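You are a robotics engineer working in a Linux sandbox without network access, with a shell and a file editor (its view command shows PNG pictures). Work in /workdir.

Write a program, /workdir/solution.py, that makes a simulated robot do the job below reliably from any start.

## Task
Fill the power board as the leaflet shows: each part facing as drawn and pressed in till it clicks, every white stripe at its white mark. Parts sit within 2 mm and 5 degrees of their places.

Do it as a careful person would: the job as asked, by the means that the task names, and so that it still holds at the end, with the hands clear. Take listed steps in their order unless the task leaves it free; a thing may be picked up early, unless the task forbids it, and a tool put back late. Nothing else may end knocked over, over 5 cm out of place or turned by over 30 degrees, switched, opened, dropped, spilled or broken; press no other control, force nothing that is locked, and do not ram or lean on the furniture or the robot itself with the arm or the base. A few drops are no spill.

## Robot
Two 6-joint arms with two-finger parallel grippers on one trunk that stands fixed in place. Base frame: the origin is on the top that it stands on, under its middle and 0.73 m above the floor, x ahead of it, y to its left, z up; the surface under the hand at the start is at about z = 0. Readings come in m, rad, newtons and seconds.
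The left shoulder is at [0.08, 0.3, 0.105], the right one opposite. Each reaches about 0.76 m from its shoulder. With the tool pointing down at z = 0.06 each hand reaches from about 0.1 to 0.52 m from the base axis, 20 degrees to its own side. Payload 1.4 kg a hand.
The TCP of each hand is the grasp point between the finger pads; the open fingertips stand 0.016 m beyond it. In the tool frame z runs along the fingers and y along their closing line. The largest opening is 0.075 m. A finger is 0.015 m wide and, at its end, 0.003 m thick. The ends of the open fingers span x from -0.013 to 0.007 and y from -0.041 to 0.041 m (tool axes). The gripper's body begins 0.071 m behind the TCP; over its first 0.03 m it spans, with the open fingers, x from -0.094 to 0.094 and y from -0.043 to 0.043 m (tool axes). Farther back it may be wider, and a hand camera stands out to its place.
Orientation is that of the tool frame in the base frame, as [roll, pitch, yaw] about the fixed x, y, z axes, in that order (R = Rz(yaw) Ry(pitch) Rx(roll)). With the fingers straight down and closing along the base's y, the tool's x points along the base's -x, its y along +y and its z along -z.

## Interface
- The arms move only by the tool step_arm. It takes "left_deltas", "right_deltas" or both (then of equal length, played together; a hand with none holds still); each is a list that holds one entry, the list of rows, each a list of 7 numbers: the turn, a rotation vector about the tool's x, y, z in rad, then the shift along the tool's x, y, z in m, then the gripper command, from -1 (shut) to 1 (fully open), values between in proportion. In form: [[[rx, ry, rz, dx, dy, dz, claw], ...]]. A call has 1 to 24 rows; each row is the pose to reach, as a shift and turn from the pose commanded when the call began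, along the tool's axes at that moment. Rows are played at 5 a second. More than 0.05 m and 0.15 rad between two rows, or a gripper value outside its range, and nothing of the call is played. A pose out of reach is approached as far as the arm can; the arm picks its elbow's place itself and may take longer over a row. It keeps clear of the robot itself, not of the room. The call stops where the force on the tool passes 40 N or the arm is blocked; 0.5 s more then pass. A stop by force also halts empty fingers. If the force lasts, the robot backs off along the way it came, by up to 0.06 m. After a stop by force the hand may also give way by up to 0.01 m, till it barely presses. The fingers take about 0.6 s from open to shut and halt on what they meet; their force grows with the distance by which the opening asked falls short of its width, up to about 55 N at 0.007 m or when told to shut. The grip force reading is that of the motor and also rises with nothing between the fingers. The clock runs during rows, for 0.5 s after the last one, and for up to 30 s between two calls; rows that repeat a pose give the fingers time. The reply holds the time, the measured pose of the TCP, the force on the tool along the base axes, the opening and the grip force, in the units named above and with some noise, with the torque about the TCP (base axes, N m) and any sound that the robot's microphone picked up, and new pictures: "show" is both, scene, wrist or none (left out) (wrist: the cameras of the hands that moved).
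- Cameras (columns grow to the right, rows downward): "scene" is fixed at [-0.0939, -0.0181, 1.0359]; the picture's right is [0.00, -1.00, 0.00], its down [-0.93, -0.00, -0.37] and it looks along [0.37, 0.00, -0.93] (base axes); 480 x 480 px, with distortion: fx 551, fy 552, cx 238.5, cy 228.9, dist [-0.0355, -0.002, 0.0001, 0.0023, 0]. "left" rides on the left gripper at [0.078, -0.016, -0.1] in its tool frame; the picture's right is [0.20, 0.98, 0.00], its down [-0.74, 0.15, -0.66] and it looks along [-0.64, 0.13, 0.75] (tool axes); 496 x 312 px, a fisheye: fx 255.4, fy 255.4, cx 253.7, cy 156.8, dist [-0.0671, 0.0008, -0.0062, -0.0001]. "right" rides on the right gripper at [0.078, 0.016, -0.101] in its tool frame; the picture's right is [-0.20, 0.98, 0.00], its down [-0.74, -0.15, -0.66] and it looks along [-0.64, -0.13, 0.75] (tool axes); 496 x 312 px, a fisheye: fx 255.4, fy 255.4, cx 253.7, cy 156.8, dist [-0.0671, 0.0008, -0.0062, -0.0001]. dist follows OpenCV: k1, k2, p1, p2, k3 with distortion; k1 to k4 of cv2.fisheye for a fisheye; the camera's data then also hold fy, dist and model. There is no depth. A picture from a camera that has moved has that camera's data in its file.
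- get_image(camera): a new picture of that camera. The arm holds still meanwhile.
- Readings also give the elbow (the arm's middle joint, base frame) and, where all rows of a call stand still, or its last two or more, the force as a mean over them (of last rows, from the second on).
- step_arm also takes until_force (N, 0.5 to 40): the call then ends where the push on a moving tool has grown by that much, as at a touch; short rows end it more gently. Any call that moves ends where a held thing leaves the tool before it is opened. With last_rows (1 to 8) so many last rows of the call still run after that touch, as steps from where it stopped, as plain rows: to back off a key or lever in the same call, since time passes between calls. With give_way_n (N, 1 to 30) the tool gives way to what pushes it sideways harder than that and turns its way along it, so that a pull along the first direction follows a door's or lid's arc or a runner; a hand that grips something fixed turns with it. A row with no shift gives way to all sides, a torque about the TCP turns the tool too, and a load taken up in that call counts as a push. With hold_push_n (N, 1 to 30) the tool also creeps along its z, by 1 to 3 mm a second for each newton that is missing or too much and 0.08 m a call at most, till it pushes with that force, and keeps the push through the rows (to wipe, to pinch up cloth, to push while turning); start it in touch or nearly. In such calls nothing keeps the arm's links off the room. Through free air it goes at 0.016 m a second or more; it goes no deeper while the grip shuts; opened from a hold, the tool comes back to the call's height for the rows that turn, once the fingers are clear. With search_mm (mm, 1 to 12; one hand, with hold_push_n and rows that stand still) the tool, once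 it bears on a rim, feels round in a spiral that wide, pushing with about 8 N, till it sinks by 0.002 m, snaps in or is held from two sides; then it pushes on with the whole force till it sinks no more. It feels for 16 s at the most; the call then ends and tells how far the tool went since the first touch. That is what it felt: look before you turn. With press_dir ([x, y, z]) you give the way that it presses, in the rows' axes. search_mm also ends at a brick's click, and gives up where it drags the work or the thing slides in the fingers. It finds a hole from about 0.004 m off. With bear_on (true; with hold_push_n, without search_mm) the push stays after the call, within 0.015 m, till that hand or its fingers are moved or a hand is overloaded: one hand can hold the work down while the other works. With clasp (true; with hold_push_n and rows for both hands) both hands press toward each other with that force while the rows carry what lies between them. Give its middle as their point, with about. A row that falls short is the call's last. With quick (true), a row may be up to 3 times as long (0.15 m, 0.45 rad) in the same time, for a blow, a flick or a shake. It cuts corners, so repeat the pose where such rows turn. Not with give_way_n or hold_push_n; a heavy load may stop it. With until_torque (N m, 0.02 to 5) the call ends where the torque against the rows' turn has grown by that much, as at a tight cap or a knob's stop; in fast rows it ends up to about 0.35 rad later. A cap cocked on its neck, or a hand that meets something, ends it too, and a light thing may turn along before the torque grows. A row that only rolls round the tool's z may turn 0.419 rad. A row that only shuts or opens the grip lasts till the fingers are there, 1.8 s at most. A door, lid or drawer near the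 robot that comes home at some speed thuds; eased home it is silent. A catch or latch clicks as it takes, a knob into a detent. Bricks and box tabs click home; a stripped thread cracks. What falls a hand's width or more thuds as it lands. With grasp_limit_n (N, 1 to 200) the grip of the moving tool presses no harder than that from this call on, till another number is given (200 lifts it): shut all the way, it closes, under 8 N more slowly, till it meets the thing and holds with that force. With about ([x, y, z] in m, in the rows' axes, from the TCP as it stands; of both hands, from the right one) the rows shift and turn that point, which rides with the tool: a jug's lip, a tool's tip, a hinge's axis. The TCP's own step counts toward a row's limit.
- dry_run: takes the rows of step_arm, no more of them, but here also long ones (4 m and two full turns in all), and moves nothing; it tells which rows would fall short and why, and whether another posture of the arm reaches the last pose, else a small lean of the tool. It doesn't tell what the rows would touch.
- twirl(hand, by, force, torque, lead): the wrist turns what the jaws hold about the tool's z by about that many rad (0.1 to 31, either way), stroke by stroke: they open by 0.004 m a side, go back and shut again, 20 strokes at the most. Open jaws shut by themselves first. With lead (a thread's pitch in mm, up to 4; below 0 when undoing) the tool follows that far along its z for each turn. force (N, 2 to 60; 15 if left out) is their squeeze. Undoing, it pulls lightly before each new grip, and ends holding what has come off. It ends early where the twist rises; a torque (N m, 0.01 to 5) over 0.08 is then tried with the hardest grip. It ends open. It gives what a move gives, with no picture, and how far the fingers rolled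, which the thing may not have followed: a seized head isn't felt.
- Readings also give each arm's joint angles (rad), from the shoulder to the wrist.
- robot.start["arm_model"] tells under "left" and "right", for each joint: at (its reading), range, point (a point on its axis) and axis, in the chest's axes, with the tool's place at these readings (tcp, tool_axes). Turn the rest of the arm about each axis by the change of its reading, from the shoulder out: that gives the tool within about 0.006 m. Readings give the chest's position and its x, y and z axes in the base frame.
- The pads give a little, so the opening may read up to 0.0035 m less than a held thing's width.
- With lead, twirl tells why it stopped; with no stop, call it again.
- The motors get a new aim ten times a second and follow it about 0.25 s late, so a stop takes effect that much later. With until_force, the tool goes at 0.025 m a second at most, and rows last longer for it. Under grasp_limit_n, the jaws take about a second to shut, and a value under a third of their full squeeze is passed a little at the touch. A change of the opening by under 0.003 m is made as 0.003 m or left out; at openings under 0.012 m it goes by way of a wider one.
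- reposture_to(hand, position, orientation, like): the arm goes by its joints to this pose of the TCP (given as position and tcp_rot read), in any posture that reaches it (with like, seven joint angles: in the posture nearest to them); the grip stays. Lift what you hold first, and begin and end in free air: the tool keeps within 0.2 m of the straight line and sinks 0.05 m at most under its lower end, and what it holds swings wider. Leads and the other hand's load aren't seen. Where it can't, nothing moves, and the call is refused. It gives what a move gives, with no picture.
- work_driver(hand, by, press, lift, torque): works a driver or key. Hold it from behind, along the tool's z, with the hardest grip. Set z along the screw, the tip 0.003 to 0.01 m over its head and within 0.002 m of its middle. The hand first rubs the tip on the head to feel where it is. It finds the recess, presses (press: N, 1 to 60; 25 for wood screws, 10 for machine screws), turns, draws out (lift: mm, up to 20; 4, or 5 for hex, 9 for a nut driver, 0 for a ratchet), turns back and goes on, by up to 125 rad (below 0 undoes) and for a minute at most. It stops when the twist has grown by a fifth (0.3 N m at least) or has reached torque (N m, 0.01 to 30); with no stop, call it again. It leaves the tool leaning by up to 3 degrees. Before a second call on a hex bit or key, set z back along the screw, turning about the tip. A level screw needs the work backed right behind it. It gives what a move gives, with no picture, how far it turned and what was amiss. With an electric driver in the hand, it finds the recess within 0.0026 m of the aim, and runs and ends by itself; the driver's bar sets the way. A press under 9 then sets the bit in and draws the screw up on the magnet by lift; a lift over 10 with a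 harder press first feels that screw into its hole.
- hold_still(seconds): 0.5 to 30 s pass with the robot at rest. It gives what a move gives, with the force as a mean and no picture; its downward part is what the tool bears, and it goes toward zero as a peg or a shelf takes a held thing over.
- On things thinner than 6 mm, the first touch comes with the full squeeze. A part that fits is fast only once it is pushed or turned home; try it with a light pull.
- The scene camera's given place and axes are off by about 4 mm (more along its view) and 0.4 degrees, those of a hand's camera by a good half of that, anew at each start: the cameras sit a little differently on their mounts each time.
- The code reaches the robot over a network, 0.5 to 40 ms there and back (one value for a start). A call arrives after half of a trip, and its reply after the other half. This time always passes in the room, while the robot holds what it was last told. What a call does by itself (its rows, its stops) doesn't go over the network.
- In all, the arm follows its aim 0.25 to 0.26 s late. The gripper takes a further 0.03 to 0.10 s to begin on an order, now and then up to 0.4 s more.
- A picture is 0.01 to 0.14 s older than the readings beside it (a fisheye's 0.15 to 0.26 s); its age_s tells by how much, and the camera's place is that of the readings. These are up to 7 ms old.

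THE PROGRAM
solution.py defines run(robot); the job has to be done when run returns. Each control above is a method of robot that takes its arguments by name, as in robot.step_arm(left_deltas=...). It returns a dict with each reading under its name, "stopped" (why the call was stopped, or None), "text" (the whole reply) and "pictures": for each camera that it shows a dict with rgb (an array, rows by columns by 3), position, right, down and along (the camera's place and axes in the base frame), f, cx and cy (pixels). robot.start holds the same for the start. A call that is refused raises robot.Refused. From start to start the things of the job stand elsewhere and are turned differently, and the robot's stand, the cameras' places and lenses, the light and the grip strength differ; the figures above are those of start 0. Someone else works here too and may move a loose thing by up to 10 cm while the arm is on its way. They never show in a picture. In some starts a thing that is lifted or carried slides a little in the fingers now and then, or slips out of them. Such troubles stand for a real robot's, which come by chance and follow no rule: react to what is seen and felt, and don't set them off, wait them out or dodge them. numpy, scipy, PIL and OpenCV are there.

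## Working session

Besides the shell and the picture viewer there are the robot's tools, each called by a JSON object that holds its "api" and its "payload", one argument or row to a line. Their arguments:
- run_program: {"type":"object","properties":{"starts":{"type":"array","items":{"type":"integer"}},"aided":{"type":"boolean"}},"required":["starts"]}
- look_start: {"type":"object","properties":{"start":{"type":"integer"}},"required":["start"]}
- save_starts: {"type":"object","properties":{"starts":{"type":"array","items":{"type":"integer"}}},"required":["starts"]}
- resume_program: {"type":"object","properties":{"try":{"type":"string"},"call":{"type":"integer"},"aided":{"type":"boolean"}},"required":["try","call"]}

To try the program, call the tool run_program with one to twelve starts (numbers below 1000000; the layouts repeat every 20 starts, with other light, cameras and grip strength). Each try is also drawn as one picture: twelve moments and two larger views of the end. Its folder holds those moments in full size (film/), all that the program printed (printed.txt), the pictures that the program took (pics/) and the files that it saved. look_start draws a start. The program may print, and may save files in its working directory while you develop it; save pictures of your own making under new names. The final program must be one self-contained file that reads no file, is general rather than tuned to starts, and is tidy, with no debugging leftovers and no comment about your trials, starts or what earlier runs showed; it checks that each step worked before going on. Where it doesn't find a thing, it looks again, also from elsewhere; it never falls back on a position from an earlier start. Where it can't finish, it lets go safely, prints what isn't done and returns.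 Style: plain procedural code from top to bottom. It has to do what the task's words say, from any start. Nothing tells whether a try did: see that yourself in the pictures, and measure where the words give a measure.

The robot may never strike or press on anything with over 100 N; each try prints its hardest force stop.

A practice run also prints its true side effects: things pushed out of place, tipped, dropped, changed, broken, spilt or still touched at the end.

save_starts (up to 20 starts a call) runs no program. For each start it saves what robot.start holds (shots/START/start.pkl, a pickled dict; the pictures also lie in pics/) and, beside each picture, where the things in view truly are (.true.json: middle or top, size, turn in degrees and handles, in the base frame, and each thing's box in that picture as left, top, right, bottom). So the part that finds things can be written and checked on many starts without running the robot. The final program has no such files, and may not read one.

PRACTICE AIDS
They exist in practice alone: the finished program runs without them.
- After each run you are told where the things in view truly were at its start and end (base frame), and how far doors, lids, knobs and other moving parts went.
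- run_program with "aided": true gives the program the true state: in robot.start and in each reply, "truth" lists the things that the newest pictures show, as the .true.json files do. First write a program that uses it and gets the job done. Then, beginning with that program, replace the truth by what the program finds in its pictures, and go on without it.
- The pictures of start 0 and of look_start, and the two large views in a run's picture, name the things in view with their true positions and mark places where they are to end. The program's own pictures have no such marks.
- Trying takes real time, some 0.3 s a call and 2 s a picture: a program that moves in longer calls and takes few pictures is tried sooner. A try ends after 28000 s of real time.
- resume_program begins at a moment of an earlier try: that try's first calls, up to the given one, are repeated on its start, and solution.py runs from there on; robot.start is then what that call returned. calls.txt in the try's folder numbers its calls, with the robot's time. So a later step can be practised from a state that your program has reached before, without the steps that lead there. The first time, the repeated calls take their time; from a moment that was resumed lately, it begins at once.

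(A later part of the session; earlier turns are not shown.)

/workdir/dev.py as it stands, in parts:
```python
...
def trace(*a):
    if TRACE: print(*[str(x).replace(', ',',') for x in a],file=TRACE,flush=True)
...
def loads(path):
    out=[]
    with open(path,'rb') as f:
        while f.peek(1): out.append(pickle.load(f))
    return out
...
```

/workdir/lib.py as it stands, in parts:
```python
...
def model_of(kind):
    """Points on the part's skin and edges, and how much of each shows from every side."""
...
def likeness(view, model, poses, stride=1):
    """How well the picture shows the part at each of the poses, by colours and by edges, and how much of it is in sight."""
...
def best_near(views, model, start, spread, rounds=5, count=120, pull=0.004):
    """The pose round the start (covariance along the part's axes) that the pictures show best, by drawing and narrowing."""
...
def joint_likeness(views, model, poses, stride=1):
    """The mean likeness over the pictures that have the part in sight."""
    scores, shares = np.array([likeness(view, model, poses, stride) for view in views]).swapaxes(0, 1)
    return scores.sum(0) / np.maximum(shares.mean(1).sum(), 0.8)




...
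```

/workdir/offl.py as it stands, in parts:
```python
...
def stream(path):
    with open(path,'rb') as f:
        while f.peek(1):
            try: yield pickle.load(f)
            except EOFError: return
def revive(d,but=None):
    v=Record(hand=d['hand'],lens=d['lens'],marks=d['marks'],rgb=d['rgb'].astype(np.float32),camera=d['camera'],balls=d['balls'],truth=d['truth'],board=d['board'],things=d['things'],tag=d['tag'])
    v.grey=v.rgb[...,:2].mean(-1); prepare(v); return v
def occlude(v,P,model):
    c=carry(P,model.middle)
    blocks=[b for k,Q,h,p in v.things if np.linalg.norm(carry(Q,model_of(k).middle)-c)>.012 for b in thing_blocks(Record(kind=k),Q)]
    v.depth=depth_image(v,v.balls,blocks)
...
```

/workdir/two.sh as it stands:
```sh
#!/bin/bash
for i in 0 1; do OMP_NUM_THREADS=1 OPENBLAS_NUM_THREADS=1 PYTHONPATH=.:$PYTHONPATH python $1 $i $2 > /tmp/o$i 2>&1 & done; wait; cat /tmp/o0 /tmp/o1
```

```bash
cd /workdir; cat dev.py; cat refits.py; cat offl.py; cat drv.py; ls runs | tail -30
```

```text
from lib import *
import lib,pickle,time,os,inspect,traceback,resource
np.set_printoptions(precision=4,suppress=True,linewidth=200)
LIVE='runs' in os.getcwd() or 'x_start' in os.getcwd()
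TRACE=open('trace.txt','w') if LIVE else None
def trace(*a):
    if TRACE: print(*[str(x).replace(', ',',') for x in a],file=TRACE,flush=True)
def mm(v,d=1): return (np.asarray(v)*1000).round(d).tolist() if d else (np.asarray(v)*1000).round().astype(int).tolist()
def deg(v): return np.degrees(v).round(1).tolist()
def dump(name,d):
    if LIVE:
        with open(name,'ab') as f: pickle.dump(d,f)
def loads(path):
    out=[]
    with open(path,'rb') as f:
        while f.peek(1): out.append(pickle.load(f))
    return out
def said(r): return [l for l in r['text'].split('\n') if l and not l.startswith(('t:','left_','right_','chest','left joints','right joints'))]
KIND={'striped capacitor':'capacitor','board relay':'relay','ring choke':'choke','finned rectifier':'rectifier','board transformer':'transformer','terminal block':'terminal block','cartridge fuse':'fuse','control card':'control card','pink parts pad':'pink pad','grey parts pad':'grey pad'}
def true_pose(t):
    k=KIND[t['name']]; m=model_of(k)
    R=turn(np.radians(t['yaw'])*Z)@turn(np.radians(t['tilt'])*X)@turn((0 if k=='capacitor' else np.pi/2)*Z)
    if k=='fuse': R=turn(np.radians(t['yaw']+90)*Z)
    if 'pad' in k: return pose(R,[*t['centre'][:2],0])
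    return pose(R,np.array(t['centre'])-R@m.middle)
def true_board(T):
    tr={x['name']:x for x in T}
    c=np.array(tr['gas nozzle']['centre'])-[.01,.4,0] if 'gas nozzle' in tr else np.array(tr['fan housing']['centre'])-[.01,-.405,0]
    return shift([c[0],c[1],BOARD_TOP])
def true_things(T,B=None):
    B=true_board(T) if B is None else B
    return [new_thing(KIND[t['name']],board_pose()@inverse(B)@true_pose(t)) for t in T if t['name'] in KIND]
def off(thing,place,P=None):
    P=pose_of(thing) if P is None else P
    g=min((gap(place_pose(place)@s,P) for s in likenesses(thing.kind)),key=lambda g:np.linalg.norm(g[:3]))
    return f"t{deg(g[:3])} s{mm(P[:3,3]-place_pose(place)[:3,3])}"
def wrap(name):
    def deco(f):
        old=getattr(lib,name); new=lambda *a,**k: f(old,*a,**k); setattr(lib,name,new); globals()[name]=new
    return deco
STATE=Record(truth=[],pic=-1,log=[],pecks=0,known={},limit=1e9)
class Overtime(Exception): pass
def callers(n=2): return '/'.join([f.function for f in inspect.stack(0)[2:] if f.function not in('<lambda>','_','deco','<listcomp>','<genexpr>')][:n])
@wrap('play')
def _(old,aims,opening=None,**o):
    try: t='slip'; t=old(aims,opening,**o); return t
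    finally:
        r=now.reading
        trace('   ',r['t'],callers(2),t or '',said(r) or '',*[f"{h[0]} p{mm(true_tool(h)[:3,3])} e{mm(now.aim[h]-read_joints(h),0)} f{r[h+'_ft_force']} w{r[h+'_width']*1000:.1f}" for h in aims])
def compact(v):
    return dict(rgb=v.rgb.astype(np.uint8),lens=v.lens,camera=v.camera,hand=v.hand,marks=v.marks,board=board_pose(),balls=v.balls,t=now.reading['t'],q=getattr(v,'q',None),
                tool=tool_in(v,v.hand) if v.hand!='scene' else None,truth=STATE.truth,errors=now.errors,things=[(t.kind,pose_in(v,t),t.hand,t.place) for t in now.things])
@wrap('look')
def _(old,name):
    if name in HANDS and not now.strained[name] and abs(now.aim[name]-read_joints(name)).max()>0.035: lib.play({name:[now.aim[name]]*3}); STATE.waits=getattr(STATE,'waits',0)+1
    r=now.robot.get_image(camera=name); STATE.truth=r.get('truth',[]); STATE.known.update({(t['name'],tuple(np.round(t['centre'],2))):t for t in STATE.truth}); v=make_view(name,r['pictures'][name]); STATE.pic+=1; v.n=STATE.pic
    dump('views.pkl',compact(v)|dict(tag=callers(2))); trace(f'  view#{v.n} {name} m{v.marks}',callers(2),*(['SNAP'] if 'snap' in r.get('text','') else [])); return v
FITS=[0]
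def truth_near(view,thing,P):
    c=carry(P,thing.model.middle); T=[t for t in STATE.truth if KIND.get(t['name'])==thing.kind]
    if not T or not hasattr(STATE,'B'): return ''
    t=min(T,key=lambda t:np.linalg.norm(t['centre']-c)); return f"true{mm(carry(board_pose()@inverse(STATE.B),np.array(t['centre']))-c,0)}y{t['yaw']:.0f}t{t['tilt']:.0f}"
@wrap('refit')
def _(old,views,thing,spread,flip=False):
    view=views[0]; start=pose_in(view,thing); score,P=old(views,thing,spread,flip); tag=callers(2)
    dump('fits.pkl',dict(n=getattr(view,'n',-1),n2=getattr(views[-1],'n',-1),kind=thing.kind,start=start,P=P,score=score,tag=tag,spread=spread))
    g=gap(start,P); o=np.sort(thing.odds); second=(thing.odds.round(2).tolist() if len(o)==4 else np.round([thing.odds[3:34].max(),thing.odds[36:].max()],2).tolist() if len(o)>4 else '') if flip else ''
    trace(f"  fit#{FITS[0]} {thing.kind[:5]} s{score:.2f} t{deg(g[:3])} d{mm(carry(P,thing.model.middle)-carry(start,thing.model.middle))}",second,truth_near(view,thing,P)); FITS[0]+=1
    return score,P
def say_miss(hand,G): g=gap(true_tool(hand),G); return f"{deg(g[:3])}{mm(g[3:])}"
@wrap('settle')
def _(old,hand,G,*a,**k):
    m=say_miss(hand,G); r=old(hand,G,*a,**k); trace('  settle',m,'->',say_miss(hand,G)); return r
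def step(name,letter):
    @wrap(name)
    def _(old,hand,*a):
        trace(name.upper(),hand,a[0].kind if a else '',now.reading['t']); STATE.pecks=0; r='slip'
        try: r=old(hand,*a); return r
        finally:
            STATE.log.append(letter+hand[0]+{True:'',False:'!',None:'?','slip':'SLIP'}[r]+(str(STATE.pecks) if STATE.pecks else '')); trace('=>',STATE.log[-1])
for n,l in (('pick','P'),('hand_over','H'),('insert','I'),('put_down','D'),('shove','G')): step(n,l)
@wrap('pull_out')
def _(old,hand,pad): trace('PULL'); r=old(hand,pad); STATE.log.append('pull'+'!'*(not r)); return r
@wrap('peck')
def _(old,*a): STATE.pecks+=1; return old(*a)
@wrap('best_aim')
def _(old,*a): r=old(*a); trace(' aim',mm(r)); return r
@wrap('offset_from')
def _(old,place,view): r=old(place,view); trace(' landed' if 'seek' in callers(1) else ' pressed',mm(r),'tilt',mm(gap(place_pose(place),pose_in(view,now.held[view.hand]))[:2],0)); return r
@wrap('watch')
def _(old,hand,thing):
    t=time.process_time(); r=old(hand,thing); c=(true_tool(hand)@camera_mount(hand))[:3,3]-middle_of(thing); o=(true_tool(thing.hand)@camera_mount(thing.hand))[:3,3]-middle_of(thing)
    trace(' watch',r,mm(c,0),'angle',deg(np.arccos(unit(c)@unit(o))),f'cpu{time.process_time()-t:.1f}')
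    if not r: STATE.log.append('nowatch')
    return r
def judge(thing):
    T=[t for t in STATE.known.values() if KIND.get(t['name'])==thing.kind]; P=pose_of(thing); F=board_pose()@inverse(STATE.B)
    if not T: return 9,9
    t=min(T,key=lambda t:np.linalg.norm(carry(F,np.array(t['centre']))-middle_of(thing))); d=np.linalg.norm((carry(F,np.array(t['centre']))-middle_of(thing))[:3 if thing.kind in GRIPS else 2]); Q=F@true_pose(t); k=thing.kind
    S=likenesses(k) if k in GRIPS else pose(turns(2,np.array([0,np.pi])))
    return d,abs(min(np.linalg.norm(gap(Q@s,P)[:3]) for s in S) if k not in('fuse','capacitor') else np.arccos(min(abs(P[:3,1]@Q[:3,1]),1)) if k=='fuse' else np.arccos(P[2,2].clip(-1,1))-np.radians(t['tilt']))
@wrap('examine')
def _(old,thing):
    trace('EXAMINE',thing.kind,now.reading['t'],mm(middle_of(thing),0)); STATE.known={}; old(thing); d,a=judge(thing)
    s=f"E{thing.clearness or 0:.1f}"+(f"({d*1000:.0f}/{np.degrees(a):.0f})" if (d>.005 or a>.12) and d<1 else ''); STATE.log.append(s); trace('=>',s,mm(middle_of(thing),0),thing.odds[:4].round(1))
    dump('fits.pkl',dict(n=STATE.pic,kind=thing.kind,start=pose_of(thing),P=pose_of(thing),score=thing.clearness or 0,tag='examine')); trace(f'  fit#{FITS[0]} examine'); FITS[0]+=1
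@wrap('search')
def _(old,*a,**k):
    trace('SEARCH',a,now.reading['t']); STATE.known={}; before=list(now.things); old(*a,**k); new=[t for t in now.things if not any(t is b for b in before)]
    s=f"S{a[0]}+{len(new)}"+''.join(f"({t.kind[:3]}{d*1000:.0f}/{np.degrees(an):.0f})" for t in new for d,an in [judge(t)] if d>.012)+''.join('-'+k[:3] for k in CUES if missing(k)); STATE.log.append(s); trace('=>',s)
@wrap('press_on_top')
def _(old,*a): STATE.log.append('top'); trace(' TOP'); return old(*a)
@wrap('push')
def _(old,hand,point,force,twist=0):
    c=now.clicks; r=old(hand,point,force,twist)
    if now.clicks>c: STATE.log.append(f'{force:.0f}N'+'t'*(twist!=0))
    if r: STATE.log.append('blk')
    return r
@wrap('lose')
def _(old,thing): trace('LOSE',thing.kind); STATE.log.append('lose-'+thing.kind[:3]); old(thing)
@wrap('way_on')
def _(old,hand,thing,place,grasps,slack=0):
    w=old(hand,thing,place,grasps,slack); trace(' way',hand,len(grasps.T),w and f"{w.cost:.1f} {'direct' if w.take is None else 'over' if hasattr(w.take,'same') else 'twice'} w{w.grasp.width*1000:.0f} hold{w.grasp.hold*1000:.1f}"+(f" take w{w.take.width*1000:.0f} hold{w.take.hold*1000:.1f}" if w.take else '')); return w
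@wrap('fill')
def _(old,place):
    trace('FILL',place,PLACES[place][0]); STATE.log=[]; t=now.reading['t']; r=False
    try: r=old(place); return r
    finally: print(place,PLACES[place][0][:3],*STATE.log,f"{now.reading['t']-t:.0f}s",'' if r else 'FAILED',flush=True)
@wrap('next_step')
def _(old,place):
    if now.reading['t']>STATE.limit: raise Overtime
    try: return old(place)
    except InterruptedError: raise
    except Exception: print(traceback.format_exc()[-500:]); raise
def verdict():
    """true state of each place, from the truth that goes with pictures of the board"""
    STATE.known={}; look('scene'); T=list(STATE.known.values()); out=[]
    for i,(k,p) in enumerate(PLACES):
        want=STATE.B[:2,3]+np.array(p[:2])*MM+[.001*(k=='rectifier')-.005*(k=='control card'),0]; C=[t for t in T if KIND.get(t['name'])==k]
        if not C: out.append(f'{i}unseen'); continue
        t=min(C,key=lambda t:np.linalg.norm(t['centre'][:2]-want)); d=np.linalg.norm(t['centre'][:2]-want); a=(t['yaw']+90+180)%360-180
        if k in('fuse','choke'): a=(a+90)%180-90
        dz=t['centre'][2]-[.029,.029,.029,.029,.028,.034,.037,.044,.038,.043,.043,.043][i]
        if d>.0022 or abs(a)>3 or abs(dz)>.0012 or (k!='fuse' and t['tilt']>2): out.append(f"{i}{k[:3]}:d{d*1000:.0f}z{dz*1000:.0f}a{a:.0f}t{t['tilt']:.0f}")
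    print('VERDICT',*out or ['ALL OK'])
def usage(): print(f"t{now.reading['t']:.0f} cpu{time.process_time():.0f} mem{resource.getrusage(0).ru_maxrss//1024}")
# two.sh refits.py TAG : refit logged fits of a run from perturbed starts -> /tmp/rf_TAG_i.pkl ; python refits.py show TAG...
from offl import *
import sys,glob,collections
if sys.argv[1]=='show':
    for tag in sys.argv[2:]:
        R=[r for i in (0,1) for r in pickle.load(open(f'/tmp/rf_{tag}_{i}.pkl','rb'))]; G=collections.defaultdict(list)
        for r in R: G[r['kind'][:4],r['where']].append(r)
        print('==',tag)
        for k in sorted(G):
            g=G[k]; e=np.array([r['err'] for r in g])*1000; s=np.array([r['score'] for r in g]); z=np.array([r['null'] for r in g])
            print(*k,len(g),f"err {np.median(e):.1f}/{np.percentile(e,90):.1f} score {np.percentile(s,5):.2f}/{np.median(s):.2f} null {np.median(z):.2f}/{np.percentile(z,95):.2f}",*[f"{r['run']}#{r['i']}:{r['err']*1000:.0f}" for r in g if r['err']>.005][:5])
    sys.exit()
out=[]
for d in sorted(glob.glob('runs/019_start*'))[int(sys.argv[1])::2]:
    F=loads(d+'/fits.pkl'); by=collections.defaultdict(list)
    for i,f in enumerate(F):
        if 'spread' in f: by[f['n']].append((i,f))
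    T={}
    for vd in stream(d+'/views.pkl'): T.update({t['name']:t for t in vd['truth']})
    B=true_board(list(T.values())); last=-9
    for n,vd in enumerate(stream(d+'/views.pkl')):
        if n not in by: continue
        if 'offset_from' in vd['tag']:
            if n-last<4: continue
            last=n
        v=revive(vd)
        for i,f in by[n]:
            m=model_of(f['kind']); now.chance=np.random.default_rng(i); c=carry(f['P'],m.middle)
            ts=[t for t in vd['truth'] if KIND.get(t['name'])==f['kind']]
            if not ts: continue
            tc=min((carry(vd['board']@inverse(B),np.array(t['centre'])) for t in ts),key=lambda x:np.linalg.norm(x-c))
            if np.linalg.norm(tc-carry(f['start'],m.middle))>.012: continue
            occlude(v,f['start'],m); S=f['spread']
            start=f['start']@nudge(np.linalg.cholesky(S)@now.chance.normal(size=6)*.7)
            def go(start):
                near,far=best_near([v],m,start,1.5*S,pull=.012),best_near([v],m,start,9*S,6); w=np.diff(joint_likeness([v],m,np.array([near,far])))[0]>.12
                P=fit_edges([v],m,start,S*(9 if w else 1),far if w else near); return joint_likeness([v],m,P[None])[0],P
            s,P=go(start); a=now.chance.uniform(0,6.3); z=go(shift([.7*m.size*np.cos(a),.7*m.size*np.sin(a),0])@start)[0]
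            out.append(dict(run=d.split('start')[1],i=i,kind=f['kind'],where='loose' if 'check' in f['tag'] or 'top' in f['tag'] else 'held' if 'hold_look' in f['tag'] else 'taker',err=np.linalg.norm(carry(P,m.middle)-tc),score=s,null=z,P=P,n=n,d=d,tag=f['tag'],e=tc-carry(P,m.middle)))
pickle.dump(out,open(f'/tmp/rf_{sys.argv[2]}_{sys.argv[1]}.pkl','wb'))
# offline helpers: rebuild logged views
from dev import *
def stream(path):
    with open(path,'rb') as f:
        while f.peek(1):
            try: yield pickle.load(f)
            except EOFError: return
def revive(d,but=None):
    v=Record(hand=d['hand'],lens=d['lens'],marks=d['marks'],rgb=d['rgb'].astype(np.float32),camera=d['camera'],balls=d['balls'],truth=d['truth'],board=d['board'],things=d['things'],tag=d['tag'])
    v.grey=v.rgb[...,:2].mean(-1); prepare(v); return v
def occlude(v,P,model):
    c=carry(P,model.middle)
    blocks=[b for k,Q,h,p in v.things if np.linalg.norm(carry(Q,model_of(k).middle)-c)>.012 for b in thing_blocks(Record(kind=k),Q)]
    v.depth=depth_image(v,v.balls,blocks)
def true_flip(v,kind,P):
    """index of the flip of P that agrees with the truth, or None"""
    m=model_of(kind); c=carry(P,m.middle); T=[t for t in v.truth if KIND.get(t['name'])==kind]
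    if not T: return None
    t=min(T,key=lambda t:np.linalg.norm(t['centre']-c))
    if np.linalg.norm(t['centre']-c)>.015: return None
    Q=P@flips_of(kind)
    yaw=np.degrees(np.arctan2(-Q[:,1,1],-Q[:,0,1])); tilt=np.degrees(np.arccos(Q[:,2,2].clip(-1,1)))
    e=abs((yaw-t['yaw']+180)%360-180)*np.hypot(Q[:,0,1],Q[:,1,1])+abs(tilt-t['tilt'])*2
    if t['centre'][2]<.024 and abs(t['tilt']-90)<3: e=e+30*(Q[:,2,0]<0)
    o=np.argsort(e)
    return o[0] if e[o[0]]<25 and e[o[1]]-e[o[0]]>20 else None
def survey(run):
    """views of a logged survey, and the true things"""
    V=[]
    for vd in stream(f"runs/{run.replace('_','_start')}/views.pkl"):
        if not any(w in vd['tag'] for w in('find_board','learn_arm','run','sweep','search')): break
        V.append(vd)
    set_errors(V[-1]['errors']); now.things=[]; now.chance=np.random.default_rng(0); now.unseen=[]; now.lost=[]
    T={}
    for vd in V:
        for t in vd['truth']: T[t['name'],tuple(np.round(t['centre'],2))]=t
    B=true_board(list(T.values())); truth=[]
    for t in T.values():
        if t['name'] in KIND and all(np.linalg.norm(np.subtract(t['centre'],o['centre']))>.01 for o in truth): truth.append(t)
    truth=[Record(kind=KIND[t['name']],t=t,P=board_pose()@inverse(B)@true_pose(t),c=carry(board_pose()@inverse(B),np.array(t['centre']))) for t in truth]
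    views=[]
    for vd in V[1:]:
        v=revive(vd); v.camera=board_pose()@inverse(vd['board'])@vd['camera']; v.raw=vd; views.append(v)
    return views,truth
RUNS='017_0 017_4 017_5 017_6 017_7 017_10 018_21 018_22 018_23 018_28 018_29 018_31 018_32 018_33 018_35 018_36 018_38 018_39 019_0 019_21 019_26 019_27 019_4 019_48 019_5 019_50 020_1 020_2 020_3 020_9 020_12 020_15 020_16 020_18'.split()
import sys; sys.path.insert(0,'/workdir')
from dev import *
def run(robot):
  try:
    begin(robot); STATE.B=true_board(robot.start['truth'])
    print(get_ready(),*STATE.log,now.reading['t'])
    for place in range(12):
        if now.reading['t']>1900: break
        STATE.limit=now.reading['t']+400
        try: ok=fill(place)
        except Overtime: ok=False
        for h in HANDS:
            if now.held[h]: put_down(h)
    clear_away(); verdict()
  except Exception: print(traceback.format_exc()[-900:])
  usage()
018_start36
018_start38
018_start39
019_start0
019_start21
019_start26
019_start27
019_start4
019_start48
019_start5
019_start50
020_start1
020_start12
020_start15
020_start16
020_start18
020_start2
020_start3
020_start9
021_start4
021_start7
022_start11
022_start13
022_start14
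022_start17
022_start19
022_start62
022_start63
022_start75
023_start14
```

```bash
cd /workdir; cat src/15_sight.py; awk '/^FILL 4/{f=1} /^FILL 5/{f=0} f' runs/022_start17/trace.txt | grep -e 'fit#' -e '=>' -e landed -e way | cut -c1-200 | head -50
```

```text
# ---------------------------------------------------------------- finding a part's pose in a picture

def prepare(view):
    """Adds to a view how well each pixel fits each paint, and the way its edges run."""
    log = np.log(cv2.GaussianBlur(view.rgb, (0, 0), 0.5) + 8)
    tone = np.stack([log[..., 0] - log[..., 1], log[..., 2] - log[..., 1], log[..., 1]], -1)
    few = tone[::3, ::3].reshape(-1, 3)
    grey = few[(abs(few[:, :2]).max(1) < 0.22) & (few[:, 2] >= np.percentile(few[:, 2], 55))]
    view.tone = tone - np.float32(np.median(grey, 0) if len(grey) > 50 else [0, 0, 4.9])
    width, counts = np.float32([0.04, 0.04, 0.12]), (80, 80, 40)
    cells = np.ravel_multi_index(tuple(np.moveaxis((view.tone / width + (40, 40, 28)).astype(int), -1, 0)), counts, mode="clip")
    usual = ndimage.gaussian_filter(np.bincount(cells.ravel(), minlength=np.prod(counts)).reshape(counts) / cells.size / width.prod(), 0.8)
    view.usual, view.fits = np.log(usual + 0.03).astype(np.float32).ravel()[cells], {}
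    smooth = cv2.GaussianBlur(log, (0, 0), 0.6)
    gx, gy = cv2.Sobel(smooth, cv2.CV_32F, 1, 0) / 8, cv2.Sobel(smooth, cv2.CV_32F, 0, 1) / 8
    xx, yy, xy = (gx * gx).sum(-1), (gy * gy).sum(-1), (gx * gy).sum(-1)
    view.busy = 4 * cv2.GaussianBlur((xx + yy) / (xx + yy + 0.005), (0, 0), 2)
    view.grain = cv2.GaussianBlur(np.stack([yy - xx, -2 * xy], -1) / (xx + yy + 0.005)[..., None], (0, 0), 0.7)


@cache
def looks_of(paint):
    """The share, mean and spread of each tone that a paint can take: plain, in deep shade, under glare, or in the green of the board."""
    mean, spread = np.reshape(PAINTS[paint], (2, 3))
    light = np.exp(2.2 * (mean[2] + np.r_[mean[0], 0, mean[1]]))
    looks = [(1, mean, spread), (0.15, mean * [1.25, 1.4, 1] - [0, 0, 0.5], spread), (0.1, mean * [0.9, 0.8, 1] - [0, 0, 1], spread)]
    for white in (0.12, 0.35, 0.9, 2):
        red, green, blue = np.log(light + white) / 2.2
        washed = white / (light[1] + white)
        looks.append((0.08, (red - green, blue - green, green), spread * (1 - washed) + np.array([0.07, 0.05, 0.17]) * washed))
    if np.hypot(*mean[:2]) > 0.5:
        looks.append((0.2, mean - [0.33, 0.3, 0], np.clip(spread, 0.13, [0.17, 0.25, 0.3])))
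    return looks + [(0.2, (-0.17, -0.05, -0.55), (0.08, 0.04, 0.25))] * (paint == "metal")


def paint_fit(view, paint):
    """The log odds, for each pixel, that it shows this paint."""
    if paint not in view.fits:
        odds = [np.float32(np.log(share / 15.75 / np.prod(spread))) - (view.tone - np.float32(mean)) ** 2 @ (0.5 / np.float32(spread) ** 2)
                for share, mean, spread in looks_of(paint)]
        view.fits[paint] = np.clip(np.max(odds, 0) - view.usual, -2, 3)
    return view.fits[paint]


def in_sight(view, points):
    """The pixels of points in the camera's frame, and whether nothing known stands before them."""
    pixels = project(view.lens, points)
    return pixels, sample(view.depth, pixels, cv2.INTER_NEAREST) > np.sqrt((points * points).sum(-1)) - 0.002


def likeness(view, model, poses, stride=1):
    """How well the picture shows the part at each of the poses, by colours and by edges, and how much of it is in sight."""
    M = (inverse(view.camera) @ poses).astype(np.float32)
    side = ((inverse(M)[:, :3, 3] - model.middle) @ SIGHT_LINES.T).argmax(1)
    used = np.flatnonzero(model.skin_shown[np.unique(side)].any(0))[::stride]
    pixels, seen = in_sight(view, carry(M, model.skin[used].astype(np.float32)))
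    area, colours = model.skin_shown[:, used][side], 0
    for paint in np.unique(model.paint[used]):
        own = model.paint[used] == paint
        colours += (sample(paint_fit(view, list(PAINTS)[paint]), pixels[:, own]) * area[:, own] * seen[:, own]).sum(1)
    colours, share = colours / area.sum(1).mean(), (area * seen).sum(1) / area.sum(1)
    used = np.flatnonzero(model.edge_shown[np.unique(side)].any(0))[::stride]
    pixels, seen = in_sight(view, carry(M, model.edge[used].astype(np.float32)))
    way = unit(project(view.lens, carry(M, (model.edge + model.along * MM)[used].astype(np.float32))) - pixels)
    grain, length = sample(view.grain, pixels), model.edge_shown[:, used][side]
    edges = grain[..., 0] * (way[..., 0] ** 2 - way[..., 1] ** 2) + grain[..., 1] * 2 * way[..., 0] * way[..., 1]
    return colours / 3 + (edges * length * seen).sum(1) / length.sum(1), share


def marking_matches(view, model, P):
    """For each of the part's markings that would show at the pose P: how well it stands out there (0 to 1), and how much that counts."""
    M = inverse(view.camera) @ P
    corners = project(view.lens, carry(M, model.corners)).clip(0, 500)
    pixels = np.stack(np.meshgrid(*[np.arange(low - 2, high + 3) for low, high in zip(corners.min(0), corners.max(0))]), -1)
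    paint, ranges = (values.reshape(pixels.shape[:2]) for values in paints_along(model, M, rays(view.lens, pixels).reshape(-1, 3)))
    seen = ndimage.binary_erosion((paint >= 0) & (sample(view.depth, pixels, cv2.INTER_NEAREST) > ranges - 0.002), iterations=2)
    tone, ground = sample(view.tone, pixels), model.paints[0]
    for mark in set(model.paints) - {ground}:
        mask = ndimage.gaussian_filter((paint == mark) * 1.0, 1.3)
        near = seen & ndimage.binary_dilation(paint == mark, iterations=5) & ~ndimage.binary_dilation((paint != mark) & (paint != ground) & (paint >= 0))
        if near.sum() > 10:
            contrast = np.subtract(*[list(PAINTS.values())[k][:3] for k in (mark, ground)])
            telling = contrast * [1, 1, 0.1]
            wanted, found = (values - values.mean() for values in (mask[near], tone[near] @ telling / (contrast @ telling)))
            size, overlap = wanted @ wanted + 1e-6, max(wanted @ found, 0)
            yield min(overlap / size, 1) * overlap / np.sqrt(size * (found @ found) + 1e-9), size ** 2 / (size ** 2 + 100)


def marking_score(view, model, P):
    """The log odds that the part's markings stand out from its ground colour where the pose P puts them; zero where none would show."""
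    return sum(4.5 * np.tanh((match - 0.5) / 0.3) * weight for match, weight in marking_matches(view, model, P))


def pin_score(view, model, P):
    """The log odds that thin bright lines show where the pose P puts the part's pins."""
    M, scores = inverse(view.camera) @ P, []
    eye = inverse(M)[:3, 3]
    for points in model.pins:
        pixels, seen = in_sight(view, carry(M, points))
        if seen.all() and not hidden(model, points + 0.002 * unit(eye - points), eye).any():
            along = pixels[-1] - pixels[0]
            profile = sample(view.tone, pixels[:, None] + np.arange(-4.5, 4.6, 0.5)[:, None] * unit(along[::-1] * [1, -1]))[..., 2].mean(0)
            ridge = (profile[5:-5] - np.maximum(profile[:-10], profile[10:])).max()
            scores.append(np.clip((ridge - 0.055) / 0.04, -0.5, 1) * min(np.linalg.norm(along) / 2.5, 1))
    return 1.5 * np.mean(scores) if scores else 0


def tab_scores(view, P):
    """For each turn of a capacitor about its axis, in steps of 10 degrees: the log odds that its white tab bridges the dark rim of its top there."""
    M, (angle, radius) = inverse(view.camera) @ P, grid(np.arange(72) * np.pi / 36, np.arange(12, 15.1, 0.5) * MM)
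    pixels, seen = in_sight(view, carry(M, 0.0502 * Z - radius[:, None] * turns(2, angle)[:, :, 0]))
    grey, seen = sample(view.tone, pixels)[:, 2].reshape(72, -1), seen.reshape(72, -1)[:, :4].all(1) * 1.0
    bridged = grey[:, 2:].min(1) - 0.7 * grey[:, :3].mean(1)
    shares, sums = ([np.mean([np.roll(values, k) for k in steps], 0) for steps in (range(-3, 4), range(6, 10), range(-9, -5))] for values in (seen, seen * bridged))
    tab, before, after = np.divide(sums, np.add(shares, 1e-9))
    beside = np.where(shares[1] * shares[2] > 0, np.maximum(before, after), before + after)
    weight = shares[0] * np.minimum(shares[1] + shares[2], 1) * seen.mean() * (unit(inverse(M)[:3, 3] - 0.05 * Z)[2] > 0.25)
    return (np.clip((tab - beside - 0.15) / 0.035, -3.5, 7) * weight)[::2]


def nudges(v):
    return pose(Rotation.from_rotvec(v[:, :3]).as_matrix(), v[:, 3:])


def best_near(views, model, start, spread, rounds=5, count=120, pull=0.004):
    """The pose round the start (covariance along the part's axes) that the pictures show best, by drawing and narrowing."""
    trust, mean, scatter = np.linalg.inv(spread), np.zeros(6), spread
    for _ in range(rounds):
        v = mean + now.chance.normal(size=(count, 6)) @ np.linalg.cholesky(scatter).T
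        v[0] = mean
        scores = sum(likeness(view, model, start @ nudges(v), 2)[0] for view in views) / len(views) - pull * ((v @ trust) * v).sum(1)
        best = v[np.argsort(-scores)[:count // 10]]
        mean, scatter = best.mean(0), 0.8 * np.cov(best.T) + 0.12 * scatter
    return start @ nudge(mean)


def edge_misses(view, model, M, reach):
    """For the part's edges: how far (pixels) the picture's edges lie from them, how that depends on the pose, and how clear they are."""
    shown = showing_edges(model, inverse(M)[:3, 3])
    points, along = model.edge[shown], model.along[shown]
    pixels, seen = in_sight(view, carry(M, points))
    by_point = pixel_jacobian(view.lens, carry(M, points)) @ M[:3, :3]
    across = unit((by_point @ along[..., None])[..., 0])[:, ::-1] * [1, -1]
    steps = np.arange(-reach - 1, reach + 1.1, 0.5)
    spots = pixels[:, None, None] + steps[:, None, None] * across[:, None, None] + np.array([-1, 0, 1])[:, None] * (across[:, ::-1] * [1, -1])[:, None, None]
    strip = sample(view.rgb, spots, cv2.INTER_CUBIC).mean(2)
    slope = np.linalg.norm(strip[:, 2:] - strip[:, :-2], axis=-1) / (strip.mean((1, 2))[:, None] + 30)
    tops = (slope[:, 1:-1] >= slope[:, 2:]) & (slope[:, 1:-1] > slope[:, :-2])
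    k, n = (tops * np.sqrt(slope[:, 1:-1]) * np.exp(-(steps[2:-2] / reach) ** 2)).argmax(1) + 1, np.arange(len(points))
    miss = steps[k + 1] + 0.5 * np.clip(peak(slope[n, k - 1], slope[n, k], slope[n, k + 1]), -1, 1)
    clear = tops[n, k - 1] * np.clip(slope[n, k] / 0.15 - 0.2, 0, 1) * seen
    return miss, np.einsum("na,nai->ni", across, by_point @ motion_jacobian(points)), clear


def fit_edges(views, model, expected, spread, fitted):
    """Sharpens a fitted pose by the part's edges in the pictures, with a pull toward the expected pose."""
    trust = np.linalg.inv(spread)
    for reach in (3, 3, 2, 2, 1.5):
        miss, J, clear = map(np.concatenate, zip(*[edge_misses(view, model, inverse(view.camera) @ fitted, reach) for view in views]))
        step = np.zeros(6)
        for _ in range(3):
            weight = clear / (1 + ((miss - J @ step) / (0.45 * reach)) ** 2) ** 2 / 0.8 ** 2
            step = np.linalg.solve(J.T * weight @ J + trust, J.T * weight @ miss + trust @ gap(fitted, expected))
        fitted = fitted @ nudge(step)
    return fitted
=> E1.1 [348,-404,11] [ 0.  -7.  -4.3 -7. ]
  fit#45 examine
 way left 0 None
 way right 953 7.9 over w32 hold4.0 take w16 hold5.3
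  fit#46 termi s1.13 t[-1.4,-1.8,-0.4] d[0.9,-0.7,-1.6] [0.0,-7.0,-5.87,-7.0] true[-1,0,-2]y160t90
  fit#47 termi s1.20 t[-1.0,-0.6,0.2] d[-0.4,-1.2,-1.2] [0.0,-7.0,-7.0,-7.0] true[0,1,-1]y160t90
  fit#48 termi s1.05 t[0.3,3.0,0.4] d[-0.6,-1.5,-1.1] [0.0,-7.0,-7.0,-7.0] true[1,2,0]y160t90
=> Pr
 way right 1 8.8 over w31 hold5.0 take w16 hold5.3
  fit#49 termi s0.83 t[0.2,-0.0,0.8] d[-0.1,0.8,-1.2] [0.0,-7.0,-7.0,-7.0] true[1,-3,3]y-121t44
  fit#50 termi s0.97 t[0.2,-1.9,1.2] d[0.6,-2.7,3.7] [0.0,-7.0,-7.0,-7.0] true[1,0,-1]y-121t44
  fit#51 termi s0.77 t[1.1,-2.3,1.6] d[0.8,-0.8,5.9] [0.0,-7.0,-7.0,-7.0] true[0,-3,-3]y-121t44
  fit#52 termi s0.94 t[26.9,-3.4,1.2] d[6.2,-2.3,-9.9] [0.0,-7.0,-5.52,-7.0] true[-7,0,7]y-121t44
=> Hr
 way left 1 12.0 twice w15 hold5.0 take w16 hold5.7
  fit#53 termi s0.65 t[0.8,-0.2,2.4] d[-1.6,0.2,-1.2] [0.0,-4.8,-4.75,-5.0] true[3,10,5]y16t71
  fit#54 termi s0.74 t[0.5,1.6,-0.8] d[0.5,2.7,1.1] [0.0,-2.87,-5.28,-5.38] true[2,6,4]y16t71
  fit#55 termi s0.42 t[0.3,-1.1,-0.7] d[-1.1,3.0,3.9] [0.0,-2.4,-5.67,-5.75] true[4,6,2]y17t71
  fit#56 termi s0.38 t[-3.3,-0.3,1.2] d[-0.7,2.2,0.2] [0.0,-5.38,-7.0,-7.0] true[3,4,2]y17t71
=> Hl
 way right 1 7.9 over w14 hold5.0 take w32 hold5.5
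  fit#57 termi s0.22 t[-5.0,-0.8,0.5] d[-1.4,2.3,-1.3] [0.0,-5.04,-7.0,-7.0] true[1,3,1]y23t98
  fit#58 termi s0.98 t[-0.7,3.0,-0.0] d[-1.6,3.2,0.5] [0.0,-7.0,-5.55,-5.55] true[2,0,1]y23t98
  fit#59 termi s0.76 t[-1.5,1.1,-1.1] d[-2.6,-2.2,0.9] [0.0,-7.0,-7.0,-7.0] true[3,4,1]y23t98
  fit#60 termi s0.64 t[-1.1,3.3,-1.3] d[-0.8,-0.3,-0.2] [0.0,-7.0,-5.08,-7.0] true[2,2,0]y18t96
=> Hr
 way left 1 1.4 direct w33 hold5.0
  fit#61 termi s0.69 t[-1.4,-2.8,-2.0] d[0.4,0.6,-0.4] [0.0,-7.0,-5.95,-7.0] true[0,-2,2]y-90t19
  fit#62 termi s0.67 t[-1.4,2.3,-1.7] d[0.4,1.2,3.6] [0.0,-7.0,-7.0,-7.0] true[0,-3,-2]y-88t12
  fit#63 termi s0.58 t[-0.5,-3.1,-1.3] d[0.9,-0.2,-0.6]  true[0,-3,-2]y-89t11
 landed [2.0,-1.3,7.7,-18.7] tilt [-1,-66]
  fit#64 termi s0.50 t[-0.4,-1.0,0.1] d[0.1,-0.2,0.7]  true[-1,-3,-1]y-89t10
=> Il!1
 way left 1 17.2 twice w32 hold5.0 take w16 hold5.3
  fit#65 termi s0.86 t[-0.7,-0.1,-0.7] d[-0.8,-1.2,0.3] [0.0,-7.0,-7.0,-7.0] true[0,2,0]y28t91
  fit#66 termi s1.01 t[-0.4,-0.3,0.7] d[0.0,1.4,2.0] [0.0,-7.0,-7.0,-7.0] true[0,1,-2]y28t91
  fit#67 termi s0.95 t[-0.1,-1.3,2.0] d[-0.0,1.2,2.3] [0.0,-7.0,-7.0,-7.0] true[0,1,-2]y27t91
  fit#68 termi s0.88 t[-2.2,-0.7,-0.3] d[-0.3,3.1,-3.1] [0.0,-7.0,-7.0,-7.0] true[1,-2,1]y24t92
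=> Hl
 way right 1 11.2 over w15 hold5.0 take w16 hold5.6
  fit#69 termi s0.44 t[0.1,-0.2,-0.3] d[-0.6,0.6,-0.0] [0.0,-6.59,-7.0,-7.0] true[2,-3,0]y2t86
  fit#70 termi s1.28 t[0.7,-0.1,1.6] d[1.1,-1.7,0.8] [0.0,-7.0,-7.0,-7.0] true[0,-1,-1]y2t86
  fit#71 termi s1.14 t[0.2,1.0,0.3] d[2.8,-3.4,1.1] [0.0,-7.0,-7.0,-7.0] true[-1,1,-1]y2t86
  fit#72 termi s0.77 t[36.4,-2.5,1.2] d[-7.0,-9.5,-3.0] [0.0,-4.33,-1.66,-5.62] true[5,10,2]y2t86
=> Hr
=> Dl?
=> E0.9(6/17) [184,116,11] [ 0.  -7.  -2.1 -7. ]
  fit#73 examine
 way left 1269 5.9 over w32 hold6.0 take w16 hold5.7
 way right 414 7.6 over w32 hold6.0 take w16 hold5.3
```

```bash
cd /workdir; cat > /tmp/jumps.py <<'E'
import re,glob,numpy as np
for p in sorted(glob.glob('runs/02[0-3]_start*/trace.txt')):
    last=''
    for l in open(p):
        if 'view#' in l: last=l.split()[-1]
        m=re.match(r'\s+fit#(\d+) (\w+) s(-?[\d.]+) t\[(.*?)\] d\[(.*?)\].*true\[(.*?)\]',l)
        if m:
            t=np.array(eval(m[4])); d=np.array(eval(m[5])); e=np.array(eval(m[6]))
            tt=np.linalg.norm(t[[0,1]] if m[2]=='capac' else t[[0,2]] if m[2]=='fuse' else t)
            if 'check' not in last and 'pick' not in last.split('/')[0] and (np.linalg.norm(d)>8 or 150>tt>14):
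                print(p.split('/')[1],m[1],m[2],m[3],'t%.0f d%.0f'%(tt,np.linalg.norm(d)),'err before %.0f after %.0f'%(np.linalg.norm(e+d),np.linalg.norm(e)),last)
E
python /tmp/jumps.py
```

```text
020_start1 20 fuse 0.79 t29 d19 err before 2 after 21 hold_look/hand_over
020_start1 26 fuse 0.80 t2 d16 err before 20 after 6 hand_over/bring_on
020_start1 27 fuse 0.71 t2 d15 err before 19 after 10 hand_over/bring_on
020_start9 11 choke 0.77 t2 d15 err before 8 after 9 hand_over/bring_on
020_start9 20 choke 0.98 t15 d5 err before 4 after 2 hand_over/bring_on
022_start11 74 termi 0.86 t15 d2 err before 5 after 4 hold_look/pick
022_start11 93 choke 0.77 t8 d12 err before 13 after 1 hold_look/pick
022_start17 52 termi 0.94 t27 d12 err before 4 after 10 hold_look/hand_over
022_start17 72 termi 0.77 t37 d12 err before 2 after 11 hold_look/hand_over
022_start17 119 contr 0.81 t17 d10 err before 1 after 11 hold_look/insert
022_start62 73 choke 0.80 t3 d9 err before 9 after 1 hand_over/bring_on
022_start63 73 choke 0.86 t6 d12 err before 2 after 11 hand_over/bring_on
022_start75 27 fuse 0.86 t1 d9 err before 36 after 27 hold_look/pick
022_start75 54 relay 0.23 t13 d13 err before 8 after 18 hold_look/insert
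022_start75 55 relay 0.29 t12 d13 err before 14 after 1 hold_look/hand_over
022_start75 57 relay 0.47 t8 d15 err before 8 after 20 hold_look/insert
022_start75 59 relay 0.72 t8 d15 err before 17 after 6 hold_look/hand_over
022_start75 84 termi 0.71 t3 d8 err before 3 after 11 hand_over/bring_on
022_start75 85 termi 0.44 t3 d9 err before 4 after 13 hand_over/bring_on
```

```bash
cd /workdir; cat > /tmp/nf.py <<'E'
from offl import *
cases={'020_1':[20,26,27],'020_9':[11,20],'022_11':[74,93],'022_17':[52,72,119],'022_62':[73],'022_63':[73],'022_75':[27,54,55,57,59,84,85]}
for run,ids in cases.items():
    d='runs/'+run.replace('_','_start'); F=loads(d+'/fits.pkl'); want={F[i]['n']:i for i in ids}
    for n,vd in enumerate(stream(d+'/views.pkl')):
        if n not in want: continue
        i=want[n]; f=F[i]; v=revive(vd); m=model_of(f['kind']); occlude(v,f['start'],m); S=f['spread']; now.chance=np.random.default_rng(0)
        out=[]
        for rep in range(3):
            near,far=best_near([v],m,f['start'],1.5*S,pull=.012),best_near([v],m,f['start'],9*S,6)
            s=joint_likeness([v],m,np.array([near,far])); sh=likeness(v,m,np.array([near,far]))[1]; g=gap(f['start'],far)
            out.append(f"{s[0]:.2f}/{s[1]:.2f} sh{sh[0]:.1f}/{sh[1]:.1f} maha{np.sqrt(g@np.linalg.inv(S)@g):.1f}")
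        print(run,i,f['kind'][:5],f['tag'][:9],*out,sep=' | ')
E
PYTHONPATH=.:$PYTHONPATH python /tmp/nf.py
```

```text
020_1 | 20 | fuse | hold_look | 0.39/0.59 sh0.5/0.9 maha9.4 | 0.35/0.62 sh0.6/0.9 maha8.4 | 0.35/0.83 sh0.6/0.9 maha9.9
020_1 | 26 | fuse | hand_over | 0.01/0.77 sh1.0/1.0 maha6.1 | 0.28/0.79 sh1.0/1.0 maha5.6 | 0.02/0.74 sh1.0/1.0 maha5.5
020_1 | 27 | fuse | hand_over | 0.11/0.81 sh1.0/1.0 maha6.1 | 0.13/0.85 sh1.0/1.0 maha6.2 | 0.35/0.70 sh1.0/1.0 maha5.4
020_9 | 11 | choke | hand_over | 0.71/0.99 sh0.9/0.9 maha5.6 | 0.77/0.97 sh0.9/0.9 maha6.3 | 0.80/0.83 sh0.9/0.9 maha4.4
020_9 | 20 | choke | hand_over | 0.68/0.99 sh0.9/1.0 maha8.3 | 0.75/0.92 sh0.9/0.9 maha8.6 | 0.65/0.89 sh0.9/0.9 maha8.8
022_11 | 74 | termi | hold_look | 0.83/0.90 sh1.0/1.0 maha4.7 | 0.70/0.92 sh0.9/1.0 maha4.7 | 0.85/0.91 sh1.0/1.0 maha4.4
022_11 | 93 | choke | hold_look | 0.64/0.76 sh1.0/1.0 maha4.8 | 0.73/0.78 sh1.0/1.0 maha5.0 | 0.72/0.79 sh1.0/1.0 maha5.2
022_17 | 52 | termi | hold_look | 0.64/0.73 sh0.9/1.0 maha9.0 | 0.63/0.61 sh0.8/1.0 maha5.2 | 0.65/0.64 sh0.9/1.0 maha7.1
022_17 | 72 | termi | hold_look | 0.39/0.81 sh0.9/1.0 maha11.0 | 0.40/0.61 sh0.9/1.0 maha7.2 | 0.41/0.89 sh0.9/1.0 maha15.2
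022_17 | 119 | contr | hold_look | 0.91/0.91 sh1.0/1.0 maha0.9 | 0.91/0.90 sh1.0/1.0 maha1.3 | 0.91/0.90 sh1.0/1.0 maha1.9
022_62 | 73 | choke | hand_over | 0.83/0.90 sh0.8/0.9 maha5.2 | 0.86/0.91 sh0.8/0.9 maha6.0 | 0.89/0.92 sh0.8/0.8 maha6.9
022_63 | 73 | choke | hand_over | 0.91/0.92 sh0.9/0.9 maha3.2 | 0.90/0.93 sh0.9/0.9 maha4.3 | 0.79/1.13 sh0.9/0.9 maha7.5
022_75 | 27 | fuse | hold_look | 0.87/0.85 sh1.0/1.0 maha5.6 | 0.86/0.87 sh1.0/1.0 maha4.1 | 0.86/0.89 sh1.0/1.0 maha4.1
022_75 | 54 | relay | hold_look | 0.11/0.36 sh0.9/0.9 maha7.3 | 0.14/0.43 sh0.9/0.9 maha7.5 | 0.15/0.47 sh0.9/0.9 maha9.3
022_75 | 55 | relay | hold_look | -0.21/0.23 sh1.0/0.8 maha10.1 | -0.21/0.26 sh1.0/0.8 maha9.0 | -0.22/0.29 sh1.0/0.8 maha9.4
022_75 | 57 | relay | hold_look | 0.05/0.42 sh0.9/0.9 maha8.1 | 0.29/0.56 sh0.9/0.9 maha8.3 | 0.27/0.46 sh0.9/0.9 maha7.2
022_75 | 59 | relay | hold_look | -0.00/0.65 sh1.0/0.8 maha9.4 | 0.00/0.55 sh1.0/0.8 maha8.5 | 0.01/0.44 sh1.0/0.7 maha10.5
022_75 | 84 | termi | hand_over | 0.71/0.74 sh1.0/1.0 maha5.2 | 0.72/0.79 sh1.0/1.0 maha6.2 | 0.76/0.83 sh1.0/1.0 maha7.3
022_75 | 85 | termi | hand_over | 0.41/0.54 sh1.0/1.0 maha4.1 | 0.47/0.49 sh1.0/1.0 maha3.1 | 0.53/0.55 sh1.0/1.0 maha4.0
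```

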